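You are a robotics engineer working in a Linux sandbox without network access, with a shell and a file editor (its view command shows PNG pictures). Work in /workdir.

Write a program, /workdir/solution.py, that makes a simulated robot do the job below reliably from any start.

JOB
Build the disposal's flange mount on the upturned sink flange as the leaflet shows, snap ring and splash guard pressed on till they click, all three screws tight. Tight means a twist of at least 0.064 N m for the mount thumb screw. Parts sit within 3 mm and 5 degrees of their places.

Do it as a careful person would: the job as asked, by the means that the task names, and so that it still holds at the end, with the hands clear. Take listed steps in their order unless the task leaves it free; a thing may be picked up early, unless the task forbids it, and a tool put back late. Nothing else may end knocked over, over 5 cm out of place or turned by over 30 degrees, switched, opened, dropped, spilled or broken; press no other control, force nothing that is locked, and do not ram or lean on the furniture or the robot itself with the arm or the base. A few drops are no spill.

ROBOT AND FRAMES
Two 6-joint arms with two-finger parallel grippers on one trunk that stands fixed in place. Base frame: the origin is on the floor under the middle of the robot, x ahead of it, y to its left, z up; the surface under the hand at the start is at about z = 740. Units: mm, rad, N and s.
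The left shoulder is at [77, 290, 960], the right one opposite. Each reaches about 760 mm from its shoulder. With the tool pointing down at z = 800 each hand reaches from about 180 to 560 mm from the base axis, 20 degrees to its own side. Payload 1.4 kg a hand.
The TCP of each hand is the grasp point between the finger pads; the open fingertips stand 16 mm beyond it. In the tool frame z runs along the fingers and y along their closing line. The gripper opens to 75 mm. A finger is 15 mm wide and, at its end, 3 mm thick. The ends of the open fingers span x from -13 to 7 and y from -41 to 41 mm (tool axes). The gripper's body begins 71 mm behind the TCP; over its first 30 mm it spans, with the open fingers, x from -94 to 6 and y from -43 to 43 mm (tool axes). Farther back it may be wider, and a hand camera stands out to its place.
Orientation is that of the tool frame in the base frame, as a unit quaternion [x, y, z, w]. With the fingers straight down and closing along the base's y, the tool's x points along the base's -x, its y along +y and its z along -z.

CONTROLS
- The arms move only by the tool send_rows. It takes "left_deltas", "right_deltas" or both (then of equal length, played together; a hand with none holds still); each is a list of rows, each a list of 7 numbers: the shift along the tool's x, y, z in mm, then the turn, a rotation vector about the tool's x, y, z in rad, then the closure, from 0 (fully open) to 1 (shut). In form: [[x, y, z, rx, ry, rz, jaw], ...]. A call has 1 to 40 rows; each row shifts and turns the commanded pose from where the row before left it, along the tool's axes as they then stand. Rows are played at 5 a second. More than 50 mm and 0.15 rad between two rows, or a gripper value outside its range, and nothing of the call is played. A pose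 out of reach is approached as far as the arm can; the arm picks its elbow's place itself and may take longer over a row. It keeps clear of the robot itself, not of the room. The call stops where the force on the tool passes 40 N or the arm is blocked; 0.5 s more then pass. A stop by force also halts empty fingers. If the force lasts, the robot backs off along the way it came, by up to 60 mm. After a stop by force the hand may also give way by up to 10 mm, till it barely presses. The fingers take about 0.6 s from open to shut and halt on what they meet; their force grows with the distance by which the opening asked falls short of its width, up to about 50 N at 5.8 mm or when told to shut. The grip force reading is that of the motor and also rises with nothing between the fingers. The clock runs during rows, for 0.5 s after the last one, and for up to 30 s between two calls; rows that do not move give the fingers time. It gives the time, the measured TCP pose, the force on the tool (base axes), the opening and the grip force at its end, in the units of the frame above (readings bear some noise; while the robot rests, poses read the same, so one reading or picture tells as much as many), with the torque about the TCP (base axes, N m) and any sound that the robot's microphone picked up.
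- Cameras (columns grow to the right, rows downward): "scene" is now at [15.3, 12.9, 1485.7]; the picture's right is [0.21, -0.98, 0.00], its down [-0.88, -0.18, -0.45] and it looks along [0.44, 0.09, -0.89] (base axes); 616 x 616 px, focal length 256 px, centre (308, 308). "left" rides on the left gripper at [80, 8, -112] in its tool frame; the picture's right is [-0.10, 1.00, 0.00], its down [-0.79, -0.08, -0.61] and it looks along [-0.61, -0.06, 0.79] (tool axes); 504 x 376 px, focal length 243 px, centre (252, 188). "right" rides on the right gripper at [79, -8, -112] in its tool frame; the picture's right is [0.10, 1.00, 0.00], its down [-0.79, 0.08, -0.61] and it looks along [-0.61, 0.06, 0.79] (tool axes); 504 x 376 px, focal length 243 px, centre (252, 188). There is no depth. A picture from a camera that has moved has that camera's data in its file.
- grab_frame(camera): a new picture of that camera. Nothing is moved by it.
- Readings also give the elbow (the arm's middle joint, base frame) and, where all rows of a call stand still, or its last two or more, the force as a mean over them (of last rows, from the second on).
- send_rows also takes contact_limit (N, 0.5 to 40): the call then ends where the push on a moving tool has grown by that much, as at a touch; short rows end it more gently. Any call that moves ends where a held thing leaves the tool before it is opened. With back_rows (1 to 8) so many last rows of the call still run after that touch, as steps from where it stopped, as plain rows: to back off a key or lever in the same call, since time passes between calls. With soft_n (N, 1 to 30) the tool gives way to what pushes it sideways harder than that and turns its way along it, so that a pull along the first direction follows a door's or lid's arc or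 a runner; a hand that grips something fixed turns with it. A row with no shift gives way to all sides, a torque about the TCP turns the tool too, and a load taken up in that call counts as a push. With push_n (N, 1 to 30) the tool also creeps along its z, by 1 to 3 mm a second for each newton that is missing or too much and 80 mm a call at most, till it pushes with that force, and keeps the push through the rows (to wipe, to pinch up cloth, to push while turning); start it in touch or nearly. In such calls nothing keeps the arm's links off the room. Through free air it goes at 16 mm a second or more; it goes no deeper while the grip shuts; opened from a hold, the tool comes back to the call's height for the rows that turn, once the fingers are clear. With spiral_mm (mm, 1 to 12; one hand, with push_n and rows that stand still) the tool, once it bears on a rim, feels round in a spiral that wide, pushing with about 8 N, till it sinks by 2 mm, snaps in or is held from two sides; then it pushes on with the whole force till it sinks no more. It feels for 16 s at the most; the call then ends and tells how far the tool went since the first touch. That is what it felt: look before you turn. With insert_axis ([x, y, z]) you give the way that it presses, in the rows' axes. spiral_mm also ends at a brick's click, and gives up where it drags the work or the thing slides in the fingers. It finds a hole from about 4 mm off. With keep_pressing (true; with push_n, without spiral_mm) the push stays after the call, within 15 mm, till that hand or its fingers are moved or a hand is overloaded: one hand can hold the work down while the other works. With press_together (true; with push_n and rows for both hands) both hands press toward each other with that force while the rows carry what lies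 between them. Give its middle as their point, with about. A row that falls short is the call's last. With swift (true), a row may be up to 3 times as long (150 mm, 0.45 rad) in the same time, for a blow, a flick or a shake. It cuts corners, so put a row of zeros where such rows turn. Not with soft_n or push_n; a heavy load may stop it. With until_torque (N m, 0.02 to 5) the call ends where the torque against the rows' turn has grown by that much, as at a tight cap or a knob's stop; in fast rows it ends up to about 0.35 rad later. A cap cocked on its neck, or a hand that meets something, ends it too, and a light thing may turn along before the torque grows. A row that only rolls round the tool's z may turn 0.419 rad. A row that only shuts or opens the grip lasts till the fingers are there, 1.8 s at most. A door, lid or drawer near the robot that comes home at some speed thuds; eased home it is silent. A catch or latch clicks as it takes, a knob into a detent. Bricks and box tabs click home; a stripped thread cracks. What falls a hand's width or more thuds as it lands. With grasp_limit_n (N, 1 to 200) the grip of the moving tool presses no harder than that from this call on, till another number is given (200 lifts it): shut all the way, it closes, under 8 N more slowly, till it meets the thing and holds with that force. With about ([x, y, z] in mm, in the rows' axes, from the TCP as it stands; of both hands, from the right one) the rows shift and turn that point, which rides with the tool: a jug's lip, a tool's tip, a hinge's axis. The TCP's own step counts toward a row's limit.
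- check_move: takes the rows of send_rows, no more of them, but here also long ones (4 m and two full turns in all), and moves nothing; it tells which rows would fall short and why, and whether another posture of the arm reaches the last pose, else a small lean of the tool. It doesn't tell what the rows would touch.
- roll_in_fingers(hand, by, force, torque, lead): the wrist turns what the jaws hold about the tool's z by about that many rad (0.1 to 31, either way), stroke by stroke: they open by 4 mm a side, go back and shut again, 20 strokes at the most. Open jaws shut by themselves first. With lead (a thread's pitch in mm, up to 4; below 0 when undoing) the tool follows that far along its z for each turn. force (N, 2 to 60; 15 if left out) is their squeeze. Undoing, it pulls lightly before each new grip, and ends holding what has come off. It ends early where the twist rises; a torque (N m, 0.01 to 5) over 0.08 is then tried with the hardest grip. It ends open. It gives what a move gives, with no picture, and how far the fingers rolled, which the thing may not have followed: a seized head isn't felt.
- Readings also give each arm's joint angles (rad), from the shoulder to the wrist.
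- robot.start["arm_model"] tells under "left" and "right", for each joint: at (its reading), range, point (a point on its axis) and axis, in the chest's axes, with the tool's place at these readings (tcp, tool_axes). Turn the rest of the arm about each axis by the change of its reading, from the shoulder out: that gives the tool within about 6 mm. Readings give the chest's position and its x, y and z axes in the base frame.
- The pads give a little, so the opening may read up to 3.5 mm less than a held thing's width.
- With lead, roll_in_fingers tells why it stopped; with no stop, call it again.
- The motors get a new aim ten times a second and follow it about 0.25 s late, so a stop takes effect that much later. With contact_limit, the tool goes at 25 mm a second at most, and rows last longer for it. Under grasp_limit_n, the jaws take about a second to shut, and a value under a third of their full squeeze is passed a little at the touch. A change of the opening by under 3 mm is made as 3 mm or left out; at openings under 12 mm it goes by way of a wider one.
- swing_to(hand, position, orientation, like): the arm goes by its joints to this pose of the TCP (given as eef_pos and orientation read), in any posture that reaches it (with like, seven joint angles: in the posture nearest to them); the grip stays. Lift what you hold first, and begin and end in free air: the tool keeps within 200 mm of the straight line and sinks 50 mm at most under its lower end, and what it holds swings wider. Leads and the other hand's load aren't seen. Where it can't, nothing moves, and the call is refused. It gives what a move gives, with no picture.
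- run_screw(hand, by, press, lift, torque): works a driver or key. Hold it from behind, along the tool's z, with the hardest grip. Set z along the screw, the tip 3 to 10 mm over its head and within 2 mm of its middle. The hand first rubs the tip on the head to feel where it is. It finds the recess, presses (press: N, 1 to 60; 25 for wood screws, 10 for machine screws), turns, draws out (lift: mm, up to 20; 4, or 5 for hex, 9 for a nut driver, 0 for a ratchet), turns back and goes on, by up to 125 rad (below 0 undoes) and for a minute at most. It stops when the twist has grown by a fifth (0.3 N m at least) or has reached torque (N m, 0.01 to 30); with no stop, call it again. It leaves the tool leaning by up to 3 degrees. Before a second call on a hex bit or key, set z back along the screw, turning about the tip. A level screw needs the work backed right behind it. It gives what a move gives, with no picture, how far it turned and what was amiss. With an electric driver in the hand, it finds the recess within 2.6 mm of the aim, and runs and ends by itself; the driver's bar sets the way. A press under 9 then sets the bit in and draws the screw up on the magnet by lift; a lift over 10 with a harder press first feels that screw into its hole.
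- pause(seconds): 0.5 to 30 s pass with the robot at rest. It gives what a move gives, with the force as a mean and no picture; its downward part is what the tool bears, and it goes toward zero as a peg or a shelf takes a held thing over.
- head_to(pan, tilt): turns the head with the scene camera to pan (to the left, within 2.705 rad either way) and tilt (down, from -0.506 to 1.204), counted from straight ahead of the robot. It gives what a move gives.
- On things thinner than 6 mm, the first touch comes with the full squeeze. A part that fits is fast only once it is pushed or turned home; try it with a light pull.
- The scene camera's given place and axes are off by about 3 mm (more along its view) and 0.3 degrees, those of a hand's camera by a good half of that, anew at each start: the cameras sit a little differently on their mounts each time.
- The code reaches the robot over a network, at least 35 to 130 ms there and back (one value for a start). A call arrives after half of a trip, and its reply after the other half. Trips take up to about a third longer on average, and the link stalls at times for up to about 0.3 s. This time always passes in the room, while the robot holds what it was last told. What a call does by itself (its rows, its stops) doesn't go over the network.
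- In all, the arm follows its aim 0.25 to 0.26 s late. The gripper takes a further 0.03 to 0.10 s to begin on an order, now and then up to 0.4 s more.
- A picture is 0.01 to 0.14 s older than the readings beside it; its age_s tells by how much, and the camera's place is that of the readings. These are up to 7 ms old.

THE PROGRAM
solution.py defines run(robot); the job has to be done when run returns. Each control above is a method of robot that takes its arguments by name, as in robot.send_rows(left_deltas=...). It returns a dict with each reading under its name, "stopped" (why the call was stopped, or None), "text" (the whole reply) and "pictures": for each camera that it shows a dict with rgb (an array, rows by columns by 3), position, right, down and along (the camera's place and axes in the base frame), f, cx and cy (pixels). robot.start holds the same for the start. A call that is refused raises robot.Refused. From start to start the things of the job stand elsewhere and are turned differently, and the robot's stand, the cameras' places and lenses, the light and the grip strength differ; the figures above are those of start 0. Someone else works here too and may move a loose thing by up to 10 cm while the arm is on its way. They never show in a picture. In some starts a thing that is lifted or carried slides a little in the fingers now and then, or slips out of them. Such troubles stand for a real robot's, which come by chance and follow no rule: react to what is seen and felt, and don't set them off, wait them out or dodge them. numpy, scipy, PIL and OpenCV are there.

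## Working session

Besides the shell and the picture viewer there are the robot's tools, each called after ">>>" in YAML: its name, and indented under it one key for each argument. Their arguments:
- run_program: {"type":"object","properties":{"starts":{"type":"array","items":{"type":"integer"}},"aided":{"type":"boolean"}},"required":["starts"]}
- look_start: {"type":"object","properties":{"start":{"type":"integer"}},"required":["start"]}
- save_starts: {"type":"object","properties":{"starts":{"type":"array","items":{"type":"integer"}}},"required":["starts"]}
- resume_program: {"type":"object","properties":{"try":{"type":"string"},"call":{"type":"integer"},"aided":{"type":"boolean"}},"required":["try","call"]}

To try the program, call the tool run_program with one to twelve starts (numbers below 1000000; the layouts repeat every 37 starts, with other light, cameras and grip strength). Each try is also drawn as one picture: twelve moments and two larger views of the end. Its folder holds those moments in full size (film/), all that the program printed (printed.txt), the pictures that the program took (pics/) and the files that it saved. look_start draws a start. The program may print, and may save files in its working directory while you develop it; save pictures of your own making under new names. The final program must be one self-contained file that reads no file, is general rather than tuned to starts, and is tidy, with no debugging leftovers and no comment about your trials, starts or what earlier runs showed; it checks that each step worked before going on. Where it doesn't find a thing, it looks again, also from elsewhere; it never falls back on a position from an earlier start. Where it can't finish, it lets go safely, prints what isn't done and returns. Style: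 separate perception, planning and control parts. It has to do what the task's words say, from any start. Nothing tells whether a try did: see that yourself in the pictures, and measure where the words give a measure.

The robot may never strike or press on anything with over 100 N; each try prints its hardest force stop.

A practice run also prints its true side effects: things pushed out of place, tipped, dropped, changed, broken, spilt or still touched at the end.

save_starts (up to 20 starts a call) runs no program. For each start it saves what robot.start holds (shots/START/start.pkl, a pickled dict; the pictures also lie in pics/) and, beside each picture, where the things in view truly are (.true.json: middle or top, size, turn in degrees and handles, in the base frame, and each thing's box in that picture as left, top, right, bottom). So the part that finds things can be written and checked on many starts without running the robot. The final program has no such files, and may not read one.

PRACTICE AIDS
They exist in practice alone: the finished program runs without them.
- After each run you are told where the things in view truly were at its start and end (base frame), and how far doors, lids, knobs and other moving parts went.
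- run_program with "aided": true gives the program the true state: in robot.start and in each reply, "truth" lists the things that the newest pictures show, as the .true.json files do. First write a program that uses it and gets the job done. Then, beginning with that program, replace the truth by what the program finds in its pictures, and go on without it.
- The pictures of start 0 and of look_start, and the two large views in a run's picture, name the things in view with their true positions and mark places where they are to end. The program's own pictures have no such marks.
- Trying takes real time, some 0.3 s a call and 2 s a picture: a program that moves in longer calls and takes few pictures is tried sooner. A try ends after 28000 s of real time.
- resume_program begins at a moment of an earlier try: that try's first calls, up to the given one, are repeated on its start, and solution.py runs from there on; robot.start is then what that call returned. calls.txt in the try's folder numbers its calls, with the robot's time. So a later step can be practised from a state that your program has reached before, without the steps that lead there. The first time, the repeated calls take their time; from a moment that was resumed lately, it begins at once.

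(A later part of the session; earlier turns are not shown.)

```bash
cd /workdir; cat src/n_steps.py; cat dev/devtools.py dev/lib.py dev/vm.py dev/s1.py dev/s2.py dev/t8.py
```

```text
# ======================================================================
# The job
# ======================================================================

class Job(Worker):
    """The leaflet's steps. Each can be called again after trouble, and goes on from what is done."""

    def __init__(self, robot):
        super().__init__(robot)
        self.label, self.lugs = np.zeros(4), []

    def learn_arm(self, hand):
        if hand.closure < 0.1:
            self.fit_fingers(hand)
        self.label += self.calibrate(hand)
        hand.calibration.agree_with(self.hands[0].calibration)
        self.bench.board = hand.calibration.board
        self.survey(hand, PARTS)
        hand.arm.work_over(self.bench.trays)
        LOG('   span', hand.arm.span)  # dev

    def read_label(self):
        """Turns the board's frame so that it lies as in the leaflet."""
        LOG('label', self.label)  # dev
        self.bench.board = self.bench.board @ turn(z=self.label.argmax() * math.pi / 2)
        LOG('board', fmt(self.bench.board))  # dev

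    def bring_board(self):
        """Pulls the board nearer by its neck, if it lies too far away for the arms."""
        bench = self.bench
        pull = plan_drag([hand.arm for hand in self.hands], bench.board, bench.trays)
        LOG('   pull', pull)  # dev
        if not pull.any() or SPLASH_GUARD in bench.mounted:
            return
        tips = 62 if SNAP in bench.mounted else 59
        holds = ((hand, plan_hold(hand.arm, bench.board, pull, tips, bench.stack()[1:]))
                 for hand in self.nearest_hands(bench.board))
        hand, hold = next((option for option in holds if option[1] is not None), (None, None))
        if hand is None:
            return
        self.make_room_for(hand)
        hand.grip(22)
        hand.travel(shift(0, 0, 35) @ bench.board @ hold)
        self.check_board(hand)
        hand.move(bench.board @ hold, stride=8)
        hand.grip(0)
        LOG('   neck', hand.opening)  # dev
        if not 2 < hand.opening < 8:
            raise Trouble("the flange's neck is not between the fingers")
        start, way = hand.tool, pull / norm(pull)
        for step in range(1, 40):
            force = min(2.0 * step, 12.0) * (way + 0.3 * UP)
            pulled = hand.bear([shift(*way * 5 * max(0, step - 6)) @ start], [force])
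            if not pulled or (hand.tool - start)[:3, 3] @ way > norm(pull) - 4:
                break
        LOG('   pulled', (hand.tool - start)[:3, 3])  # dev
        hand.move(hand.tool)
        bench.board = hand.tool @ inverse(start) @ bench.board
        hand.grip(20)
        hand.rise(45, stride=10)
        self.check_board(hand)

    def fetch(self, part, lug):
        """Picks a part up in such a way that it can be put on; for that it may first be turned where it lies."""
        bench = self.bench
        for may_turn in (True, True, False):
            frame = self.locate(part, 1 if lug is None else 3 - len(bench.screws))
            goals = [(bench.foot(lug) @ level(0, 0, part.lowest, yaw), cost) for yaw, cost in part.yaws()]
            for hand in self.nearest_hands(frame):
                transfer = Transfer(hand.arm, part, bench.around(frame), bench.stack())
                cost, pinch, grasp, turned = transfer.plan(frame, goals, may_turn)
                LOG('   plan', hand.side, cost, grasp is not None and fmt(grasp), 'turned', turned is not None and fmt(turned))  # dev
                if grasp is not None:
                    break
            else:
                raise Trouble(f"the {part.name} lies where it cannot be taken")
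            self.pick(hand, part, frame, pinch, grasp)
            if turned is None:
                return
            self.put_down(turned)

    def choose_yaw(self, lug):
        load, foot = self.load, self.bench.foot(lug)

        def cost(option):
            tool = load.tool_for(foot @ level(0, 0, load.part.lowest, option[0]))
            return option[1] + load.hand.arm.strain(tool, 14 + load.pinch.widths[1], self.bench.stack(), 0.5) \
                + load.hand.arm.strain(shift(0, 0, 40) @ tool)

        best = min(load.part.yaws(), key=cost)
        LOG('   goal', best[0] / DEG, cost(best))  # dev
        if cost(best) == math.inf or load.pinch is not load.part.pinch:
            self.put_back()
            raise Trouble(f"the {load.part.name} cannot be put on as it is held")
        return best[0]

    def carry(self, lug):
        """Brings the load over the neck or a lug, following the board if it has been moved; gives the load's yaw."""
        load, bench = self.load, self.bench
        for back in (0, 60, 120, 0, 0):
            yaw, before = self.choose_yaw(lug), bench.foot(lug)
            tool = load.tool_for(before @ level(0, 0, load.part.entry + 30, yaw))
            if back:
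                tool = load.hand.arm.within_reach(tool @ shift(-0.1 * back, 0, -1.5 * back))
                if tool is None:
                    continue
            load.hand.travel(tool, load.carrying_height)
            view = self.see_load()
            seen = bench.see_board(view, self.load_shapes()) and (lug is None or bench.see_lugs(view, self.load_shapes()))
            if seen and not back and norm(bench.foot(lug)[:2, 3] - before[:2, 3]) < 15:
                return yaw
        raise Trouble("the sink flange is not in view")

    def put_on(self, part, lug=None):
        """Puts a ring over the neck, the guard into it, or a screw into a lug of the mounting ring."""
        bench = self.bench
        if part not in bench.mounted and lug not in bench.screws:
            if not self.load:
                self.bring_board()
                self.fetch(part, lug)
            hand, yaw = self.load.hand, self.carry(lug)
            self.lower(lug, yaw)
            if lug is None:
                bench.mounted[part] = level(0, 0, part.seat, yaw)
            else:
                bench.screws[lug] = part.seat
        else:
            hand = self.nearest_hands(bench.board)[0]
            self.find_flange(hand)
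        view = self.check_board(hand)
        if MOUNTING in bench.mounted:
            bench.see_lugs(view)
        fit = bench.see_mounted(view, part, lug)
        place = inverse(bench.board) @ fit.frame
        if fit.support < 0.4 or abs(place[2, 3] - part.seat) > 4 or tilt_of(place) > 5 * DEG:
            raise Trouble(f"the {part.name} does not sit in its place")

    def press(self, hand, spot, approach, height, most):
        """Presses down with the fingertips, harder and harder, till something snaps; tells whether it did."""
        bench = self.bench

        def at(z, inward=0.0):
            return bench.board @ shift(0, 0, z) @ spot @ shift(inward, 0, 0)

        hand.travel(at(height + 40, -approach))
        self.check_board(hand)
        for _ in range(3):
            hand.settle(at(height + 19 if approach else height + 6, -approach), 0.7)
            self.check_board(hand, close=True)
            if norm((hand.tool - at(0, -approach))[:2, 3]) < 1.2:
                break
        if approach:
            hand.move(at(height + 7, -approach), at(height + 7, approach), stride=3)
        hand.move(at(height, approach), stride=3)
        self.check_board(hand, True)  # dev
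        LOG('   tips', apply(inverse(bench.board) @ hand.tool, (6.6, 0, 16)))  # dev
        for force in range(6, most + 1, 2):
            bearing = hand.bear([at(height, approach)], [-force * UP])
            LOG('      press', force, hand.force, 'lead %.0f' % norm((hand.aim - hand.reading)[:3, 3]))  # dev
            snapped = "heard:" in hand.report
            if snapped or not bearing:
                break
        if bearing:
            hand.bear([at(height, approach)] * 3, [-share * force * UP for share in (0.6, 0.3, 0)])
        hand.move(at(height + 7, -approach), at(height + 40, -approach), stride=8)
        view = self.check_board(hand)  # dev
        bench.see_mounted(view, SNAP if approach else SPLASH_GUARD)  # dev
        return snapped

    def press_snap_ring(self):
        bench = self.bench
        for hand in self.nearest_hands(bench.board):
            for spot in plan_presses(hand.arm, bench.board, yaw_of(bench.mounted[SNAP]))[:3]:
                self.make_room_for(hand)
                hand.grip(75)
                if self.press(hand, spot, 1.8, 59, 36):
                    bench.mounted[SNAP] = laid(bench.mounted[SNAP], 56)
                    return
        raise Trouble("the snap ring did not click")

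    def press_guard(self):
        bench = self.bench
        for hand in self.nearest_hands(bench.board):
            for yaw in (0, 0.8, -0.8):
                yaw += hand.arm.heading(bench.board[:3, 3]) - yaw_of(bench.board)
                spots = [tips_at((0, 0, 0), yaw, lean * DEG) for lean in (0, 10, 20)]
                spot = min(spots, key=lambda spot: hand.arm.strain(bench.board @ shift(0, 0, 110) @ spot, 69))
                self.make_room_for(hand)
                hand.grip(69)
                if self.press(hand, spot, 0, 89, 36):
                    bench.mounted[SPLASH_GUARD] = laid(bench.mounted[SPLASH_GUARD], 66)
                    return
        raise Trouble("the splash guard did not click")

    def head_of(self, lug):
        """The point on a screw's axis at which the fingertips stand when they grip its head."""
        return apply(self.bench.place_of(THUMB_SCREW, lug), (0, 0, THUMB_SCREW.pinch.tips))

    def see_screw(self, hand, lug, close=True):
        """Notes where a screw stands and how deep it is in its lug."""
        bench, view = self.bench, self.check_board(hand, close)
        bench.see_lugs(view)
        fit = bench.see_mounted(view, THUMB_SCREW, lug, play=1.5)
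        if fit.support > 0.5:
            bench.screws[lug] = np.clip((inverse(bench.board) @ fit.frame)[2, 3], SEATED_SCREW, THUMB_SCREW.seat)

    def stroke(self, hand, lug, angles):
        """Grips a screw's head and turns it clockwise through these angles, or till it stalls; gives how far.

        The mounting ring turns freely, so the stroke also draws the screw toward where the leaflet shows it.
        """
        bench, pinch = self.bench, THUMB_SCREW.pinch
        axis = apply(inverse(hand.tool), self.head_of(lug)) * [1, 0, 1]
        hand.grip(0, force=22)
        if not pinch.holds(hand.opening):
            raise Trouble("a thumb screw's head is not between the fingers")
        start, head, ring = hand.tool, apply(hand.tool, axis), bench.mounted[MOUNTING]
        misturn = np.clip(wrap(yaw_of(ring), 120 * DEG), -6 * DEG, 6 * DEG)
        drift = apply(twist(UP, bench.board[:3, 3], -misturn), head) - head
        drift[2] = -min(angles[-1] / (2 * math.pi), bench.screws[lug] - SEATED_SCREW)
        path = [shift(*drift * angle / angles[-1]) @ twist(UP, head, -angle) @ start for angle in angles]
        opening = hand.opening  # dev
        hand.follow([hand.joints_for(tool) for tool in path], until_torque=0.1)
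        stalled, turned = "torque grew" in hand.report, wrap(yaw_of(start @ inverse(hand.tool)) - 2) + 2
        LOG('   stroke h %.1f' % bench.screws[lug], 'axis', axis, 'open', opening, hand.opening, 'turned %.0f' % (turned / DEG), stalled, 'drift', drift, 'end', apply(hand.tool, axis) - head, 'f', hand.force)  # dev
        before, after = (math.atan2(*apply(inverse(bench.board), point)[1::-1])
                         for point in (self.head_of(lug), apply(hand.tool, axis)))
        bench.mounted[MOUNTING] = ring @ turn(z=wrap(after - before))
        bench.screws[lug] = max(SEATED_SCREW, bench.screws[lug] - turned / (2 * math.pi))
        hand.grip(pinch.opening)
        return turned, stalled

    def tighten(self, lug):
        """Turns a screw stroke by stroke till it stalls twice running."""
        bench = self.bench
        hand = self.nearest_hands(bench.foot(lug))[0]
        lean, yaws = plan_stroke(hand.arm, self.head_of(lug), bench.stack(lug))
        LOG('   strokes', hand.side, lean, len(yaws))  # dev
        if len(yaws) < 6:
            raise Trouble("a thumb screw cannot be reached")

        def at(yaw):
            return over_head(self.head_of(lug), yaw, lean)

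        self.make_room_for(hand)
        hand.grip(THUMB_SCREW.pinch.opening)
        hand.travel(shift(0, 0, 30) @ at(yaws[0]), TABLE + 135)
        self.see_screw(hand, lug, close=False)
        hand.settle(at(yaws[0]), 0.8, run_up=18, tries=3)
        fix, stalls = np.zeros(3), 0
        for _ in range(round(700 / len(yaws))):
            self.see_screw(hand, lug)
            miss = apply(inverse(at(yaws[0])) @ hand.tool, TIP) - TIP
            LOG('   before stroke miss', miss, 'fix', fix)  # dev
            if np.any(np.abs(miss) > [2.2, 3.5, 2.2]):
                hand.settle(at(yaws[0]), 1.0, run_up=18, tries=3)
            turned, stalled = self.stroke(hand, lug, yaws[0] - np.array(yaws[1:]))
            stalls = stalls + 1 if stalled and (not stalls or turned < 0.9) else 0
            if stalls == 2:
                hand.rise(30, stride=10)
                self.see_screw(hand, lug)
                if bench.screws[lug] > SEATED_SCREW + 2.5:
                    raise Trouble("a thumb screw is stuck before its seat")
                bench.screws[lug] = SEATED_SCREW
                return
            back = [yaw for yaw in yaws[::2] if yaws[0] - yaw < turned - 0.05][::-1] or yaws[:1]
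            hand.follow([hand.joints_for(shift(*fix) @ at(yaw)) for yaw in back], swift=True)
            fix -= 0.7 * (hand.tool - at(yaws[0]))[:3, 3] * (len(back) > 5)
        raise Trouble("a thumb screw does not get tight")

    def align_lugs(self):
        """Turns the mounting ring back to how the leaflet shows it, by shutting the jaws lightly on a screw's head."""
        bench, opening = self.bench, 46
        plan = plan_nudge([hand.arm for hand in self.hands], bench.board, opening)
        if plan is None:
            return
        hand = next(hand for hand in self.hands if hand.arm is plan[0])
        self.make_room_for(hand)
        hand.grip(opening)
        for _ in range(8):
            hand.travel(shift(0, 0, 30) @ bench.board @ plan[2], TABLE + 120)
            bench.see_lugs(self.check_board(hand))
            misturn = wrap(yaw_of(bench.mounted[MOUNTING]), 120 * DEG)
            LOG('   misturn %.1f' % (misturn / DEG))  # dev
            if abs(misturn) < 2 * DEG:
                return
            left = misturn - np.clip(misturn, -9 * DEG, 9 * DEG)
            hand.settle(bench.board @ turn(z=left) @ plan[2], 0.7, run_up=18, tries=3)
            hand.grip(0, force=6)
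            hand.grip(opening)
            bench.mounted[MOUNTING] = bench.mounted[MOUNTING] @ turn(z=left - misturn)
            hand.rise(30, stride=10)

    def mount_screw(self, rank):
        """Puts in the screw of this rank; the lugs nearer to the right arm come first."""
        if not self.lugs:
            self.lugs = sorted(LUG_ANGLES, key=lambda lug: self.hands[1].arm.distance(self.bench.foot(lug)[:3, 3]))
< truncated lines 300-309 >
...      steps += [(f"put in screw {rank + 1}", lambda rank=rank: self.mount_screw(rank)),
                      (f"tighten screw {rank + 1}", lambda rank=rank: self.tighten(self.lugs[rank]))]
        return steps + [("set the mounting ring straight", self.align_lugs),
                        ("put on the splash guard", lambda: self.put_on(SPLASH_GUARD)),
                        ("press the splash guard home", self.press_guard)]

    def attempt(self, step, tries=4):
        for tries_left in range(tries - 1, -1, -1):
            try:
                return step()
            except Trouble as trouble:
                LOG('TROUBLE', trouble, traceback.extract_tb(trouble.__traceback__)[-2].name)  # dev
                if not tries_left:
                    raise
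                self.recover()
                if not self.load and self.bench.board is not None:
                    self.find_flange(self.nearest_hands(self.bench.board)[0])

    def finish(self):
        """Lets go of any load and takes both hands away."""
        for action in (self.recover, lambda: self.load and self.put_back(), *(hand.park for hand in self.hands)):
            try:
                action()
            except Trouble as trouble:
                print("While clearing away:", trouble)


def run(robot):
    robot = Spy(robot)  # dev
    if RESUME: job = RESTORE(robot, RESUME)  # dev
    else:  # dev
        job = Job(robot)  # dev
    # final: job = Job(robot)
    steps = job.steps()
    for index, (name, step) in enumerate(steps):
        if index < getattr(job, 'index', 0) or index >= STOP: continue  # dev
        job.index = index; CHECKPOINT(job, name)  # dev
        try:
            job.attempt(step)
        except Trouble as trouble:
            print(f"Stopped: {trouble}. Not done:", "; ".join(name for name, _ in steps[index:]))
            break
    job.finish()
    LOG('END t=%.0f' % robot.clock)  # dev


import pickle, sys, os, io, time, traceback
np.set_printoptions(precision=2, suppress=True, linewidth=250)
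_out = open('out.txt', 'w')
SPY = [None]
def LOG(*a): print('%4d' % (SPY[0].n if SPY[0] else 0), *a, file=_out); _out.flush()
ORIGIN = {'upturned sink flange': (0, 0, -37), 'mounting ring': (0, -6.5, -8), 'backup ring': (0, 0, -6),
          'fiber gasket': (-8, 0, -8), 'snap ring': (-1, 0, -7.5), 'splash guard': (0, 0, -10.5), 'mount thumb screw': (0, 0, -25.5)}
def true_frame(t): return level(*t['centre'], t['yaw'] * DEG) @ shift(*ORIGIN[t['name']])
def fmt(T): return '[%.1f %.1f %.1f | yaw %.1f tilt %.1f,%.1f]' % (*T[:3, 3], yaw_of(T if T[2, 2] > 0 else T @ DOWN) / DEG, *(T[:2, 2] * np.sign(T[2, 2]) / DEG))
def TRUE(name, rel=False):
    ts = SPY[0].truth or []; b = [t for t in ts if t['name'] == 'upturned sink flange']; o = []
    for t in ts:
        if t['name'].endswith(name):
            T = true_frame(t)
            if rel and b:
                T = inverse(true_frame(b[0])) @ T
                if norm(T[:2, 3]) > 120: continue
            o.append('(%.0f %.0f %.0f y%.0f t%d)' % (*T[:3, 3], yaw_of(T) / DEG, t['tilt']))
    return 'TRUE ' + ' '.join(o) if o else ''
class Spy:
    def __init__(s, robot): s.r = robot; s.start = robot.start; s.Refused = robot.Refused; s.n = 0; s.truth = None; s.clock = 0; SPY[0] = s
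    def __getattr__(s, k):
        if k.startswith('__'): raise AttributeError(k)
        def call(**kw):
            s.n += 1
            try: d = getattr(s.r, k)(**kw)
            except s.Refused as e: LOG('   REFUSED', k, e); raise
            if k == 'grab_frame': s.truth = d.get('truth'); s.pic = list(d['pictures'].values())[0]
            else:
                s.clock = d.get('clock', s.clock); s.last = d
                extra = [l for l in d['text'].split('\n') if not l.startswith(('clock', 'left_', 'right_', 'chest', 'head pan', 'left joints allow', 'right joints allow', 'stops so far', 'hardest press of base'))]
                if extra: LOG('   [t=%.0f %s %s]' % (s.clock, k, {a: b for a, b in kw.items() if a in ('until_torque', 'push_n', 'contact_limit')}), extra)
            return d
        return call
def KEEP(hand, view):
    s = SPY[0]; view.n = s.n
    pickle.dump(dict(png=cv2.imencode('.png', s.pic['rgb'])[1], pic={k: v for k, v in s.pic.items() if k != 'rgb'}, camera=view.camera, side=hand.side, opening=hand.opening, tool=hand.tool, joints=hand.joints, way=hand.way, truth=s.truth), open('p%04d.pkl' % s.n, 'wb'))
def SHOW(view, tag, items):
    names = {id(v): k for k, v in globals().items() if isinstance(v, Shape)}
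    with open('shown.pkl', 'ab') as f: pickle.dump((view.n, tag, [(names[id(s)], T) for s, T in items]), f)
def _named(): return {k: v for k, v in globals().items() if isinstance(v, (Shape, Part))} | {k + a: getattr(v, a) for k, v in globals().items() if isinstance(v, Part) for a in ('pinch', 'spare') if getattr(v, a)}
def CHECKPOINT(job, name):
    ids = {id(v): k for k, v in _named().items()}; ids[id(SPY[0])] = 'robot'
    class P(pickle.Pickler):
        def persistent_id(self, o):
            if id(o) in ids: return ids[id(o)]
            if isinstance(o, type) and o.__name__ in globals() and globals()[o.__name__] is o and o.__module__ == __name__: return 'class ' + o.__name__
    with open('ck%04d.pkl' % SPY[0].n, 'wb') as f: P(f).dump((SPY[0].n, job))
    LOG('CHECKPOINT', name, 't=%.0f' % SPY[0].clock)
def RESTORE(robot, path):
    class U(pickle.Unpickler):
        def persistent_load(self, k): return robot if k == 'robot' else (_named() | globals())[k.split()[-1]]
    robot.n, job = U(open(path, 'rb')).load(); return job
import pickle, glob, sys, time, os
from PIL import Image
def LOG(*a): pass
for _f in sorted(glob.glob('/workdir/src/[a-y]_*.py')): exec(compile(open(_f).read(), _f, 'exec'))
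np.set_printoptions(precision=2, suppress=True, linewidth=170)
def load(f):
    d = pickle.load(open(f, 'rb')); d['pic'] = list(d['pictures'].values())[0]; return d
def rundir(run): return run if run.startswith("/") else "/workdir/runs/" + run if os.path.isdir("/workdir/runs/" + run) else glob.glob("/workdir/runs/%s*" % run)[0]
def kept(run, n):
    d = pickle.load(open('%s/p%04d.pkl' % (rundir(run), n), 'rb')); d['pic']['rgb'] = d['rgb'] = cv2.imdecode(d['png'], 1)
    d['view'] = View(d['pic'], d['camera'], d['side'], d['opening']); return d
def shown(run):
    o = []
    with open(rundir(run) + '/shown.pkl', 'rb') as f:
        while True:
            try: n, tag, items = pickle.load(f)
            except EOFError: return o
            o.append((n, tag, [(globals()[s], T) for s, T in items if s in globals()]))
def truth(d, name): return [t for t in d['truth'] or [] if t['name'].endswith(name)]
def overlay(view, rgb, items, sc=3, crop=True, size=None, dot=14):
    im = cv2.resize(rgb, None, fx=sc, fy=sc, interpolation=cv2.INTER_CUBIC); allp = [np.zeros((0, 2))]
    for k, (shape, frame, *o) in enumerate(items):
        rows, px, out = view.expect(shape, frame, *(o or [[(s, T) for j, (s, T, *_) in enumerate(items) if j != k]]))
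        if shape is not BOARD or len(items) == 1: allp.append(px)
        for (u, v), r in zip(px, rows): cv2.circle(im, (int((u * sc - .5) * 16), int((v * sc - .5) * 16)), dot, (255, 0, 255) if not r[13] else (0, 255, 255), -1, cv2.LINE_AA, 4)
    px = np.vstack(allp)
    if crop and len(px):
        a = np.maximum((px.min(0) - 20) * sc, 0).astype(int); b = ((px.max(0) + 20) * sc).astype(int); im = im[a[1]:b[1], a[0]:b[0]]
    if size: k = size / max(im.shape[:2]); im = cv2.resize(im, None, fx=k, fy=k, interpolation=cv2.INTER_AREA if k < 1 else cv2.INTER_CUBIC)
    return im
def sheet(ims, cols, out='/workdir/m.png', rot=True, labels=None):
    H = max(m.shape[0] for m in ims); W = max(m.shape[1] for m in ims)
    o = np.zeros((H * ((len(ims) + cols - 1) // cols), W * cols, 3), np.uint8)
    for i, m in enumerate(ims):
        m = np.ascontiguousarray(m[::-1, ::-1] if rot else m)
        if labels: cv2.putText(m, str(labels[i]), (3, 14), 0, 0.5, (255, 255, 0), 1, cv2.LINE_AA)
        o[(i // cols) * H:(i // cols) * H + m.shape[0], (i % cols) * W:(i % cols) * W + m.shape[1]] = m
    Image.fromarray(o).save(out)
ORIGIN = {'upturned sink flange': (0, 0, -37), 'mounting ring': (0, -6.5, -8), 'backup ring': (0, 0, -6),'fiber gasket': (-8, 0, -8), 'snap ring': (-1, 0, -7.5), 'splash guard': (0, 0, -10.5), 'mount thumb screw': (0, 0, -25.5)}
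def true_frame(t): return level(*t['centre'], t['yaw'] * DEG) @ shift(*ORIGIN[t['name']])
def fmt(T): return '[%.1f %.1f %.1f | yaw %.1f tilt %.1f,%.1f]' % (*T[:3, 3], yaw_of(T if T[2, 2] > 0 else T @ DOWN) / DEG, *(T[:2, 2] * np.sign(T[2, 2]) / DEG))
def rawview(pic, side, opening):
    return View(pic, pose(Rotation.from_matrix(np.c_[pic['right'], pic['down'], pic['along']]).as_matrix(), pic['position']), side, opening)
"""vm.py cols mode(f=full, c=crop, r=raw full, z=raw crop) RUN sel... [RUN sel...]; sel = n | a:b | tag"""
exec(open('/workdir/dev/lib.py').read())
cols, mode = int(sys.argv[1]), sys.argv[2]; ims, labels = [], []
for a in sys.argv[3:]:
    if '_start' in a:
        run = a; S = shown(run); ns = sorted(int(f[-8:-4]) for f in glob.glob(rundir(run) + '/p[0-9]*.pkl')); continue
    if ':' in a: lo, hi = map(int, a.split(':')); sel = [n for n in ns if lo <= n <= hi]
    elif a.isdigit(): sel = [max(n for n in ns if n <= int(a))]
    else: sel = sorted({n for n, tag, _ in S if a in tag})
    for n in sel:
        d = kept(run, n); mine = [(t, i) for m, t, i in S if m == n]; items = {}
        for t, i in mine:
            for k, (s, T) in enumerate(i): items[(id(s), *(np.round(T[:2, 3] / 30) if s in (SCREW, SCREW_IN_SLEEVE) else ()))] = (s, T)
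        W = min(1000, 2000 // cols)
        im = overlay(d['view'], d['rgb'], list(items.values()), 3 if mode in 'cz' else 2, mode in 'cz', W, dot=0 if mode in 'rz' else 14) if mode != 'r' else cv2.resize(d['rgb'], None, fx=W / 504, fy=W / 504, interpolation=cv2.INTER_CUBIC)
        if mode == 'z':
            import itertools as _i
            px = np.vstack([np.zeros((0, 2))] + [d['view'].expect(s, T)[1] for s, T in items.values() if s is not BOARD or len(items) == 1]); im = d['rgb']
            if len(px): a_ = np.maximum(px.min(0) - 20, 0).astype(int); b_ = (px.max(0) + 20).astype(int); im = im[a_[1]:b_[1], a_[0]:b_[0]]
            k = W / max(im.shape[:2]); im = cv2.resize(im, None, fx=k, fy=k, interpolation=cv2.INTER_CUBIC)
        if mode in 'fr': im = im[:int(im.shape[0] * .8)]
        ims.append(im); labels.append('%s %d %s' % (run.split('_')[-1], n, mine[-1][0] if mine else ''))
sheet(ims, cols, labels=labels)
import re,sys,glob
for f in sorted(glob.glob('runs/%s_start*/out.txt'%sys.argv[1])):
    on=False; print(f)
    for l in open(f):
        if 'CHECKPOINT' in l: on='put in screw' in l; on and print('  ',l.strip())
        if not on: continue
        if 'held thumb' in l: held=l; 
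        if ' lugs ' in l: lugs=l
        if ' plan ' in l or 'TROUBLE' in l or 'goal' in l: print('     ',l.strip()[:120])
        if ' over ' in l:
            m=re.search(r'over \[(\S+) (\S+) (\S+) .*tilt (\S+),(\S+)\] f (.*)',l); n=l.split()[0]
            z=float(m[3]); t=re.findall(r'\((\S+) (\S+) (\S+) y\S+ t(\d+)\)',held); t=max(t,key=lambda a:float(a[2])) if t else ''
            print('      %s %s est %s %s %s tilt %s,%s f %s  true %s'%(n,'   ' if z>58.5 else '-->',m[1],m[2],m[3],m[4],m[5],m[6],' '.join(t)), re.search(r'sup \S+',held)[0], re.search(r'key \S+',lugs)[0])
"""true yaws of the stack over time"""
exec(open('/workdir/dev/lib.py').read())
for run in sys.argv[1:]:
    print(run); last=None
    for f in sorted(glob.glob(rundir(run)+'/p[0-9]*.pkl')):
        t=pickle.load(open(f,'rb'))['truth'] or []; b=[x for x in t if x['name'].endswith('flange')]
        if not b: continue
        row=[]
        for n in ('fiber gasket','backup ring','mounting ring','snap ring','splash guard'):
            x=[x for x in t if x['name']==n and norm(np.subtract(x['centre'],b[0]['centre'])[:2])<15 and x['centre'][2]<820]
            row.append(round(wrap(x[0]['yaw']-b[0]['yaw'],360)) if x else 999)
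        row=np.array(row)
        if last is not None: row=np.where(row==999,last,row)
        if last is None or np.abs(row-last).max()>3: print('  ',f[-8:-4],row,b[0]['centre'][:2],b[0]['yaw']); last=row
exec(open('/workdir/dev/lib.py').read())
import json
ORIGIN['backup ring tray']=(0,0,0); ORIGIN['mounting ring tray']=(0,0,0)
for s in (range(int(sys.argv[1]),37,2) if len(sys.argv)==2 else map(int,sys.argv[2:])):
    t0=time.time(); d=pickle.load(open(f'shots/{s}/start.pkl','rb')); th={}
    for c in ('scene','left','right'):
        for t in json.load(open(f'shots/{s}/pics/000_{c}.true.json'))['things']: th[(t['name'],*t['centre'])]=t
    th=list(th.values()); T=lambda n:[true_frame(t) for t in th if t['name']==n]
    arms=[]
    for side in ('left','right'):
        k=Kinematics(d['arm_model'][side],np.array(d['chest position'])); arms.append(Arm(k,Calibration(k,np.eye(4))))
    board=T('upturned sink flange')[0]
    trays=np.vstack([apply(f,[(x,y,0) for x in range(-125,126,5) for y in range(-165,166,5)])[:,:2] for n in ('backup ring tray','mounting ring tray') for f in T(n)])
    for a in arms: a.work_over(trays)
    pull=plan_drag(arms,board,trays); board=shift(*pull)@board
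    o='%2d pull %d,%d dL %d dR %d'%(s,*pull[:2],arms[0].distance(board[:3,3]),arms[1].distance(board[:3,3])); around=[(BOARD,board)]
    def lean_of(g): return -round(math.asin(g[2,0])/DEG)
    for part,n in zip(PARTS,('fiber gasket','backup ring','mounting ring','snap ring','mount thumb screw','splash guard')):
        arm=arms[0 if part in (FIBER_GASKET,BACKUP) else 1]
        if part is THUMB_SCREW:
            S=sorted((T(n)*3)[:3],key=lambda f:f[0,3]) if T(n) else [shift(-65-50*k,0,3)@T('splash guard')[0] for k in (2,1,0)]
            for i,a in enumerate(sorted(LUG_ANGLES,key=lambda a:arm.distance(apply(board@turn(z=a),(LUG_RING,0,0))))):
                hole=board@turn(z=a)@shift(LUG_RING,0,47)
                c,_,g,_=Transfer(arm,part,[(SCREW,f) for f in S[i+1:] if norm(f-S[i])>9]+[(GUARD,T('splash guard')[0])],around).plan(pose(place=S[i][:3,3]),[(pose(place=hole[:3,3])@turn(z=y),c) for y,c in part.yaws()],True)
                head=apply(hole,(0,0,34)); l,ys=plan_stroke(min(arms,key=lambda a:a.distance(head)),head,around)
                o+=' | scr %.1f l%s n%d'%(c,lean_of(g) if g is not None else '',len(ys)); around.append((SCREW,hole@shift(0,0,-5.5)))
            o+=' nu%d'%(plan_nudge(arms,board,46) is not None)
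            continue
        c,p,g,turned=Transfer(arm,part,[(BOARD,board)],around).plan(T(n)[0],[(board@level(0,0,part.lowest,y),c) for y,c in part.yaws()],True)
        if g is None: o+=' | %s NONE'%n[:3]; continue
        o+=' | %s %.1f l%d'%(n[:3],c,lean_of(g))+(' t%d'%(yaw_of(inverse(T(n)[0])@turned)/DEG) if turned is not None else '')+(' SPARE' if p is part.spare else '')
        around.append((part.shape,board@shift(0,0,part.seat)))
    print(o,'t%.0f'%(time.time()-t0),flush=True)
```

```bash
cd /workdir; sed -n 294,316p src/n_steps.py; ls runs | tail -15; cat runs/040_start1/printed.txt | tail -20; cat runs/040_start13/printed.txt | tail; cat runs/040_start31/printed.txt | tail; ls start0 start0/pics
```

```text
            hand.rise(30, stride=10)

    def mount_screw(self, rank):
        """Puts in the screw of this rank; the lugs nearer to the right arm come first."""
        if not self.lugs:
            self.lugs = sorted(LUG_ANGLES, key=lambda lug: self.hands[1].arm.distance(self.bench.foot(lug)[:3, 3]))
        self.put_on(THUMB_SCREW, self.lugs[rank])

    def steps(self):
        steps = [("look round with the left hand", lambda: self.learn_arm(self.hands[0])),
                 ("look round with the right hand", lambda: self.learn_arm(self.hands[1])),
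                 ("find the front of the board", self.read_label)]
        steps += [(f"put on the {part.name}", lambda part=part: self.put_on(part)) for part in PARTS[:4]]
        steps += [("press the snap ring home", self.press_snap_ring)]
        for rank in range(3):
            steps += [(f"put in screw {rank + 1}", lambda rank=rank: self.mount_screw(rank)),
                      (f"tighten screw {rank + 1}", lambda rank=rank: self.tighten(self.lugs[rank]))]
        return steps + [("set the mounting ring straight", self.align_lugs),
                        ("put on the splash guard", lambda: self.put_on(SPLASH_GUARD)),
                        ("press the splash guard home", self.press_guard)]

    def attempt(self, step, tries=4):
        for tries_left in range(tries - 1, -1, -1):
038_start1
038_start5
038_start7
039_start0
039_start7
040_start0
040_start1
040_start13
040_start18
040_start24
040_start31
040_start5
040_start7
041_start18
042_start18
Stopped: the thumb screw lies where it cannot be taken. Not done: put in screw 3; tighten screw 3; set the mounting ring straight; put on the splash guard; press the splash guard home
Stopped: a thumb screw cannot be reached. Not done: tighten screw 3; set the mounting ring straight; put on the splash guard; press the splash guard home
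Stopped: the thumb screw lies where it cannot be taken. Not done: put in screw 3; tighten screw 3; set the mounting ring straight; put on the splash guard; press the splash guard home
start0:
pics

start0/pics:
000_left.json
000_left.png
000_right.json
000_right.png
000_scene.json
000_scene.png
```

View /workdir/start0/pics/000_scene.png

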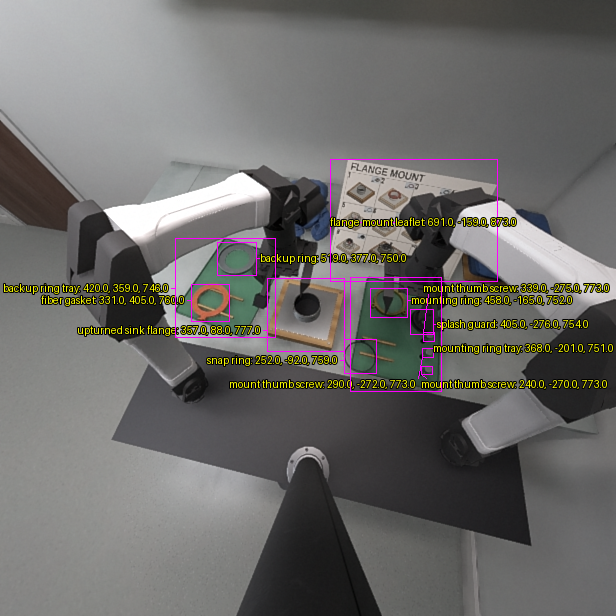

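```bash
cd /workdir; awk '/CHECKPOINT tighten screw 2/,/CHECKPOINT put in screw 3/' runs/040_start13/out.txt | grep -E "stroke|lugs|CHECK" | cut -c1-230 | head -50; awk '/CHECKPOINT set the mount/,/CHECKPOINT put on the splash/' runs/040_start5/out.txt | cut -c1-200 | grep -v board | head -50
```

```text
 595 CHECKPOINT tighten screw 2 t=923
 595    strokes left 0.13962634015954636 27
 600       lugs sup 0.57 key 0.50 first 0.50 n 17 [-1.1 0.4 40.1 | yaw 98.6 tilt 0.0,-0.0] TRUE (-2 -0 40 y-21 t0)
 603       lugs sup 0.54 key 0.53 first 0.53 n 17 [-0.1 0.2 40.1 | yaw 99.3 tilt 0.0,-0.0] TRUE (-2 -0 40 y-21 t0)
 603    before stroke miss [-1.93 -0.77 -1.24] fix [0. 0. 0.]
 605    stroke h 46.9 axis [ 3.06  0.   17.25] open 18.9 18.9 turned 208 False drift [-5.65 -0.88 -0.58] end [-0.98  2.39 -0.45] f [ 3.4 -0.6  1.5]
 608       lugs sup 0.50 key 0.75 first 0.75 n 1 [0.3 0.2 40.1 | yaw 98.8 tilt 0.0,-0.0] TRUE (-1 -1 40 y-21 t0)
 608    before stroke miss [1.84 2.39 2.81] fix [1.71 1.05 2.97]
 612    stroke h 45.8 axis [ 1.65 -0.   17.27] open 18.9 18.9 turned 208 False drift [-5.72 -0.97 -0.58] end [-0.08  1.75 -0.78] f [ 2.3 -0.5  1.2]
 615       lugs sup 0.47 key 0.71 first 0.71 n 1 [0.4 -0.0 40.1 | yaw 98.7 tilt -0.0,-0.0] TRUE (-1 -1 40 y-21 t0)
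 615    before stroke miss [1.67 0.37 1.25] fix [1.65 1.85 4.02]
 617    stroke h 45.1 axis [-0.56 -0.   14.73] open 18.9 18.9 turned 207 False drift [-5.71 -1.23 -0.58] end [-1.29 -1.5  -0.81] f [ 2.7 -1.4  0.1]
 620       lugs sup 0.57 key 0.44 first 0.44 n 17 [-0.4 -1.0 40.0 | yaw 100.4 tilt -0.0,-0.1] TRUE (-0 -1 40 y-19 t0)
 620    before stroke miss [-3.26  1.77  1.28] fix [ 2.19 -0.31  4.19]
 626    stroke h 44.9 axis [ 1.29 -0.   16.32] open 18.9 18.9 turned 208 False drift [-5.57 -1.34 -0.58] end [ 0.28  3.88 -1.02] f [ 0.9 -0.8  0.6]
 629       lugs sup 0.46 key 0.64 first 0.64 n 1 [0.7 0.2 40.1 | yaw 102.7 tilt 0.0,-0.0] TRUE (-0 -0 40 y-17 t0)
 629    before stroke miss [ 1.84  0.33 -1.3 ] fix [2.79 1.11 3.65]
 631    stroke h 44.2 axis [-0.73 -0.   17.28] open 18.9 18.9 turned 207 False drift [-5.62 -1.51 -0.58] end [-0.85  1.27 -1.12] f [2.3 0.7 0.2]
 634       lugs sup 0.51 key 0.54 first 0.54 n 17 [0.7 -0.8 40.1 | yaw 104.3 tilt -0.0,-0.0] TRUE (0 -1 40 y-16 t0)
 634    before stroke miss [ 1.2  -0.62  1.68] fix [2.78 1.65 4.67]
 636    stroke h 44.1 axis [-0.07  0.   14.32] open 18.6 18.6 turned 207 False drift [-5.42 -1.64 -0.58] end [-0.1   2.97 -0.6 ] f [2.8 0.4 1.1]
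 639       lugs sup 0.64 key 0.55 first 0.55 n 17 [-0.2 -0.9 40.1 | yaw 105.4 tilt -0.0,-0.0] TRUE (-1 -0 40 y-14 t0)
 639    before stroke miss [ 2.04  0.7  -0.66] fix [3.63 2.5  4.74]
 641    stroke h 43.1 axis [-0.93 -0.   16.64] open 18.6 18.6 turned 207 False drift [-5.65 -1.83 -0.58] end [-0.84 -0.15 -1.07] f [ 2.  -0.5  1. ]
 644       lugs sup 0.60 key 0.47 first 0.47 n 17 [-0.6 -0.7 40.0 | yaw 106.6 tilt -0.0,-0.0] TRUE (-1 -0 40 y-13 t0)
 644    before stroke miss [1.12 0.83 0.72] fix [3.47 2.48 5.22]
 646    stroke h 42.5 axis [-0.   -0.   15.26] open 18.6 18.6 turned 207 False drift [-5.49 -1.98 -0.58] end [-0.98  1.08 -0.85] f [0.7 1.1 0.6]
 649       lugs sup 0.57 key 0.44 first 0.44 n 17 [-1.0 -0.7 40.0 | yaw 108.0 tilt -0.0,-0.1] TRUE (-0 -0 40 y-11 t0)
 649    before stroke miss [-0.57  2.81 -0.66] fix [4.48 1.8  4.53]
 651    stroke h 42.0 axis [ 1.66 -0.   16.61] open 18.6 18.9 turned 207 False drift [-5.41 -2.26 -0.51] end [-0.63  1.19 -0.85] f [ 2.6 -0.6 -0.2]
 654       lugs sup 0.50 key 0.33 first 0.33 n 17 [-0.3 -1.0 40.0 | yaw 110.3 tilt -0.0,-0.0] TRUE (-0 -0 40 y-9 t0)
 654    before stroke miss [ 0.13 -0.62  0.33] fix [4.21 2.07 5.06]
 656    stroke h 41.6 axis [ 0.99  0.   15.66] open 18.9 18.9 turned 207 False drift [-5.47 -2.38 -0.05] end [-0.53  0.26 -0.7 ] f [ 2.8 -0.3  0.2]
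 659       lugs sup 0.55 key 0.42 first 0.42 n 17 [-0.3 -0.8 40.0 | yaw 112.4 tilt -0.0,-0.0] TRUE (-0 -0 40 y-7 t0)
 659    before stroke miss [-0.61 -0.05  0.07] fix [4.5  1.97 5.02]
 662    stroke h 41.5 axis [ 1.73  0.   15.92] open 18.9 18.9 turned 73 True drift [-5.34 -2.5  -0.  ] end [3.9  2.03 0.07] f [0.3 0.4 0.6]
 665       lugs sup 0.53 key 0.40 first 0.40 n 17 [0.3 0.6 40.1 | yaw 112.0 tilt 0.0,0.0] TRUE (1 1 40 y-7 t0)
 665    before stroke miss [-0.81 -2.23 -1.04] fix [4.5  1.97 5.02]
 668    stroke h 41.5 axis [ 1.94  0.   17.04] open 18.6 18.3 turned 10 True drift [-5.5  -2.21 -0.  ] end [ 7.41  3.81 -0.29] f [ 0.9  0.7 -0.6]
 671       lugs sup 0.57 key 0.48 first 0.48 n 17 [0.2 0.2 40.1 | yaw 105.0 tilt -0.0,-0.1] TRUE (0 -0 40 y-15 t0)
 671 CHECKPOINT put in screw 3 t=1108
 719 CHECKPOINT set the mounting ring straight t=1211
 722       lugs sup 0.52 key 0.68 first 0.68 n 1 [0.4 0.2 40.0 | yaw 87.1 tilt 0.0,0.0] TRUE (-1 1 40 y-34 t0)
 722    misturn -32.9
 724       settle 0 miss [-0.91 -1.04 -0.61] f [ 0.1 -0.6  0. ] sag [-0.23  3.21 -7.44  4.51 -2.81 -3.08]
 726       settle 1 miss [ 0.3  -0.43 -0.22] f [-0.4 -0.6  0.2] sag [ 0.22  1.85 -5.81  2.93 -3.08 -2.64]
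 731       lugs sup 0.58 key 0.75 first 0.75 n 1 [1.3 0.7 40.0 | yaw 91.9 tilt -0.1,0.0] TRUE (1 1 40 y-29 t0)
 731    misturn -28.1
 733       settle 0 miss [-0.32 -1.41  0.8 ] f [-0.2 -0.5  1.2] sag [ 2.29  1.92 -0.95 -3.14  1.46  3.34]
 735       settle 1 miss [ 1.17  0.95 -0.63] f [ 0.2 -0.5  0.6] sag [ 1.55 -0.03  1.26 -2.46 -0.01  3.22]
 737       settle 2 miss [-1.4   0.08 -0.02] f [ 0.2 -0.2  1.5] sag [ 0.71  0.31  0.49 -3.11 -0.05  3.46]
 742       lugs sup 0.52 key 0.68 first 0.37 n 2 [0.4 1.2 40.0 | yaw 94.7 tilt 0.0,0.0] TRUE (0 1 40 y-25 t0)
 742    misturn -25.3
 744       settle 0 miss [-0.41 -0.25  0.01] f [ 0.4 -0.4  1.3] sag [-0.56  2.73 -4.35  3.26 -1.47 -1.39]
 749       lugs sup 0.49 key 0.50 first 0.49 n 17 [0.6 0.9 40.0 | yaw 98.4 tilt 0.0,-0.0] TRUE (-0 2 40 y-22 t0)
 749    misturn -21.6
 751       settle 0 miss [ 0.85 -0.07 -0.51] f [1.  0.  0.6] sag [ 2.14 -3.8   4.63 -2.31  2.75  1.89]
 753       settle 1 miss [-1.76 -0.57 -0.1 ] f [-0.3 -0.7  0.1] sag [ 0.67 -0.1  -1.71  1.5   0.41 -0.06]
 755       settle 2 miss [-0.65  0.36  2.  ] f [ 0.2 -0.3  0.2] sag [-0.42  0.21  0.35 -1.93 -1.06 -1.24]
 760       lugs sup 0.56 key 0.61 first 0.59 n 2 [0.7 0.9 40.0 | yaw 101.9 tilt 0.0,0.0] TRUE (0 2 40 y-18 t0)
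 760    misturn -18.1
 762       settle 0 miss [ 0.34 -1.4  -0.56] f [0.1 0.  1.2] sag [ 2.01 -0.91 -0.72 -0.22 -0.96  3.01]
 764       settle 1 miss [-1.07 -0.23 -0.38] f [0.5 0.1 0.3] sag [ 1.6   1.85 -5.8   3.73 -1.01  1.97]
 766       settle 2 miss [-1.34  0.39 -0.58] f [ 0.7 -0.1  1. ] sag [ 0.41  1.93 -6.9   3.95 -1.45  2.12]
 771       lugs sup 0.53 key 0.72 first 0.54 n 2 [0.9 1.3 40.0 | yaw 104.6 tilt 0.0,0.0] TRUE (0 2 40 y-16 t0)
 771    misturn -15.4
 773       settle 0 miss [-1.07 -0.47  1.07] f [0.  1.1 0.8] sag [-0.    4.83 -4.43  0.15  0.92 -0.33]
 775       settle 1 miss [-1.14  0.81 -1.04] f [ 0.9 -0.1  1.3] sag [-2.37  4.17 -5.53  1.09 -1.1  -0.91]
 777       settle 2 miss [-0.05 -0.78 -0.83] f [-0.8 -1.3 -0.4] sag [-2.1   3.11 -5.19  0.59 -1.89 -1.69]
 782       lugs sup 0.60 key 0.75 first 0.58 n 2 [0.8 1.4 40.0 | yaw 108.3 tilt 0.0,-0.0] TRUE (1 1 40 y-12 t0)
 782    misturn -11.7
 784       settle 0 miss [-0.91 -1.04 -0.75] f [-1.   0.2  0.3] sag [-0.63 -0.   -3.21  0.29 -3.2  -1.16]
 786       settle 1 miss [-0.1  -0.44 -0.96] f [ 0.3 -0.3  0.7] sag [ 0.63 -2.04 -1.68 -1.44 -0.58  0.96]
 791       lugs sup 0.58 key 0.62 first 0.62 n 1 [0.6 1.0 40.0 | yaw 113.2 tilt -0.0,0.0] TRUE (0 1 40 y-8 t0)
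 791    misturn -6.8
 793       settle 0 miss [-1.02 -1.29 -0.02] f [1.1 0.5 1. ] sag [ 0.82  5.46 -9.09  4.58  0.57  4.01]
 795       settle 1 miss [-0.01 -0.39 -0.43] f [ 0.9 -0.3  0.1] sag [ 1.19  5.3  -9.64  4.97  0.92  5.45]
 798 CHECKPOINT put on the splash guard t=1323
```

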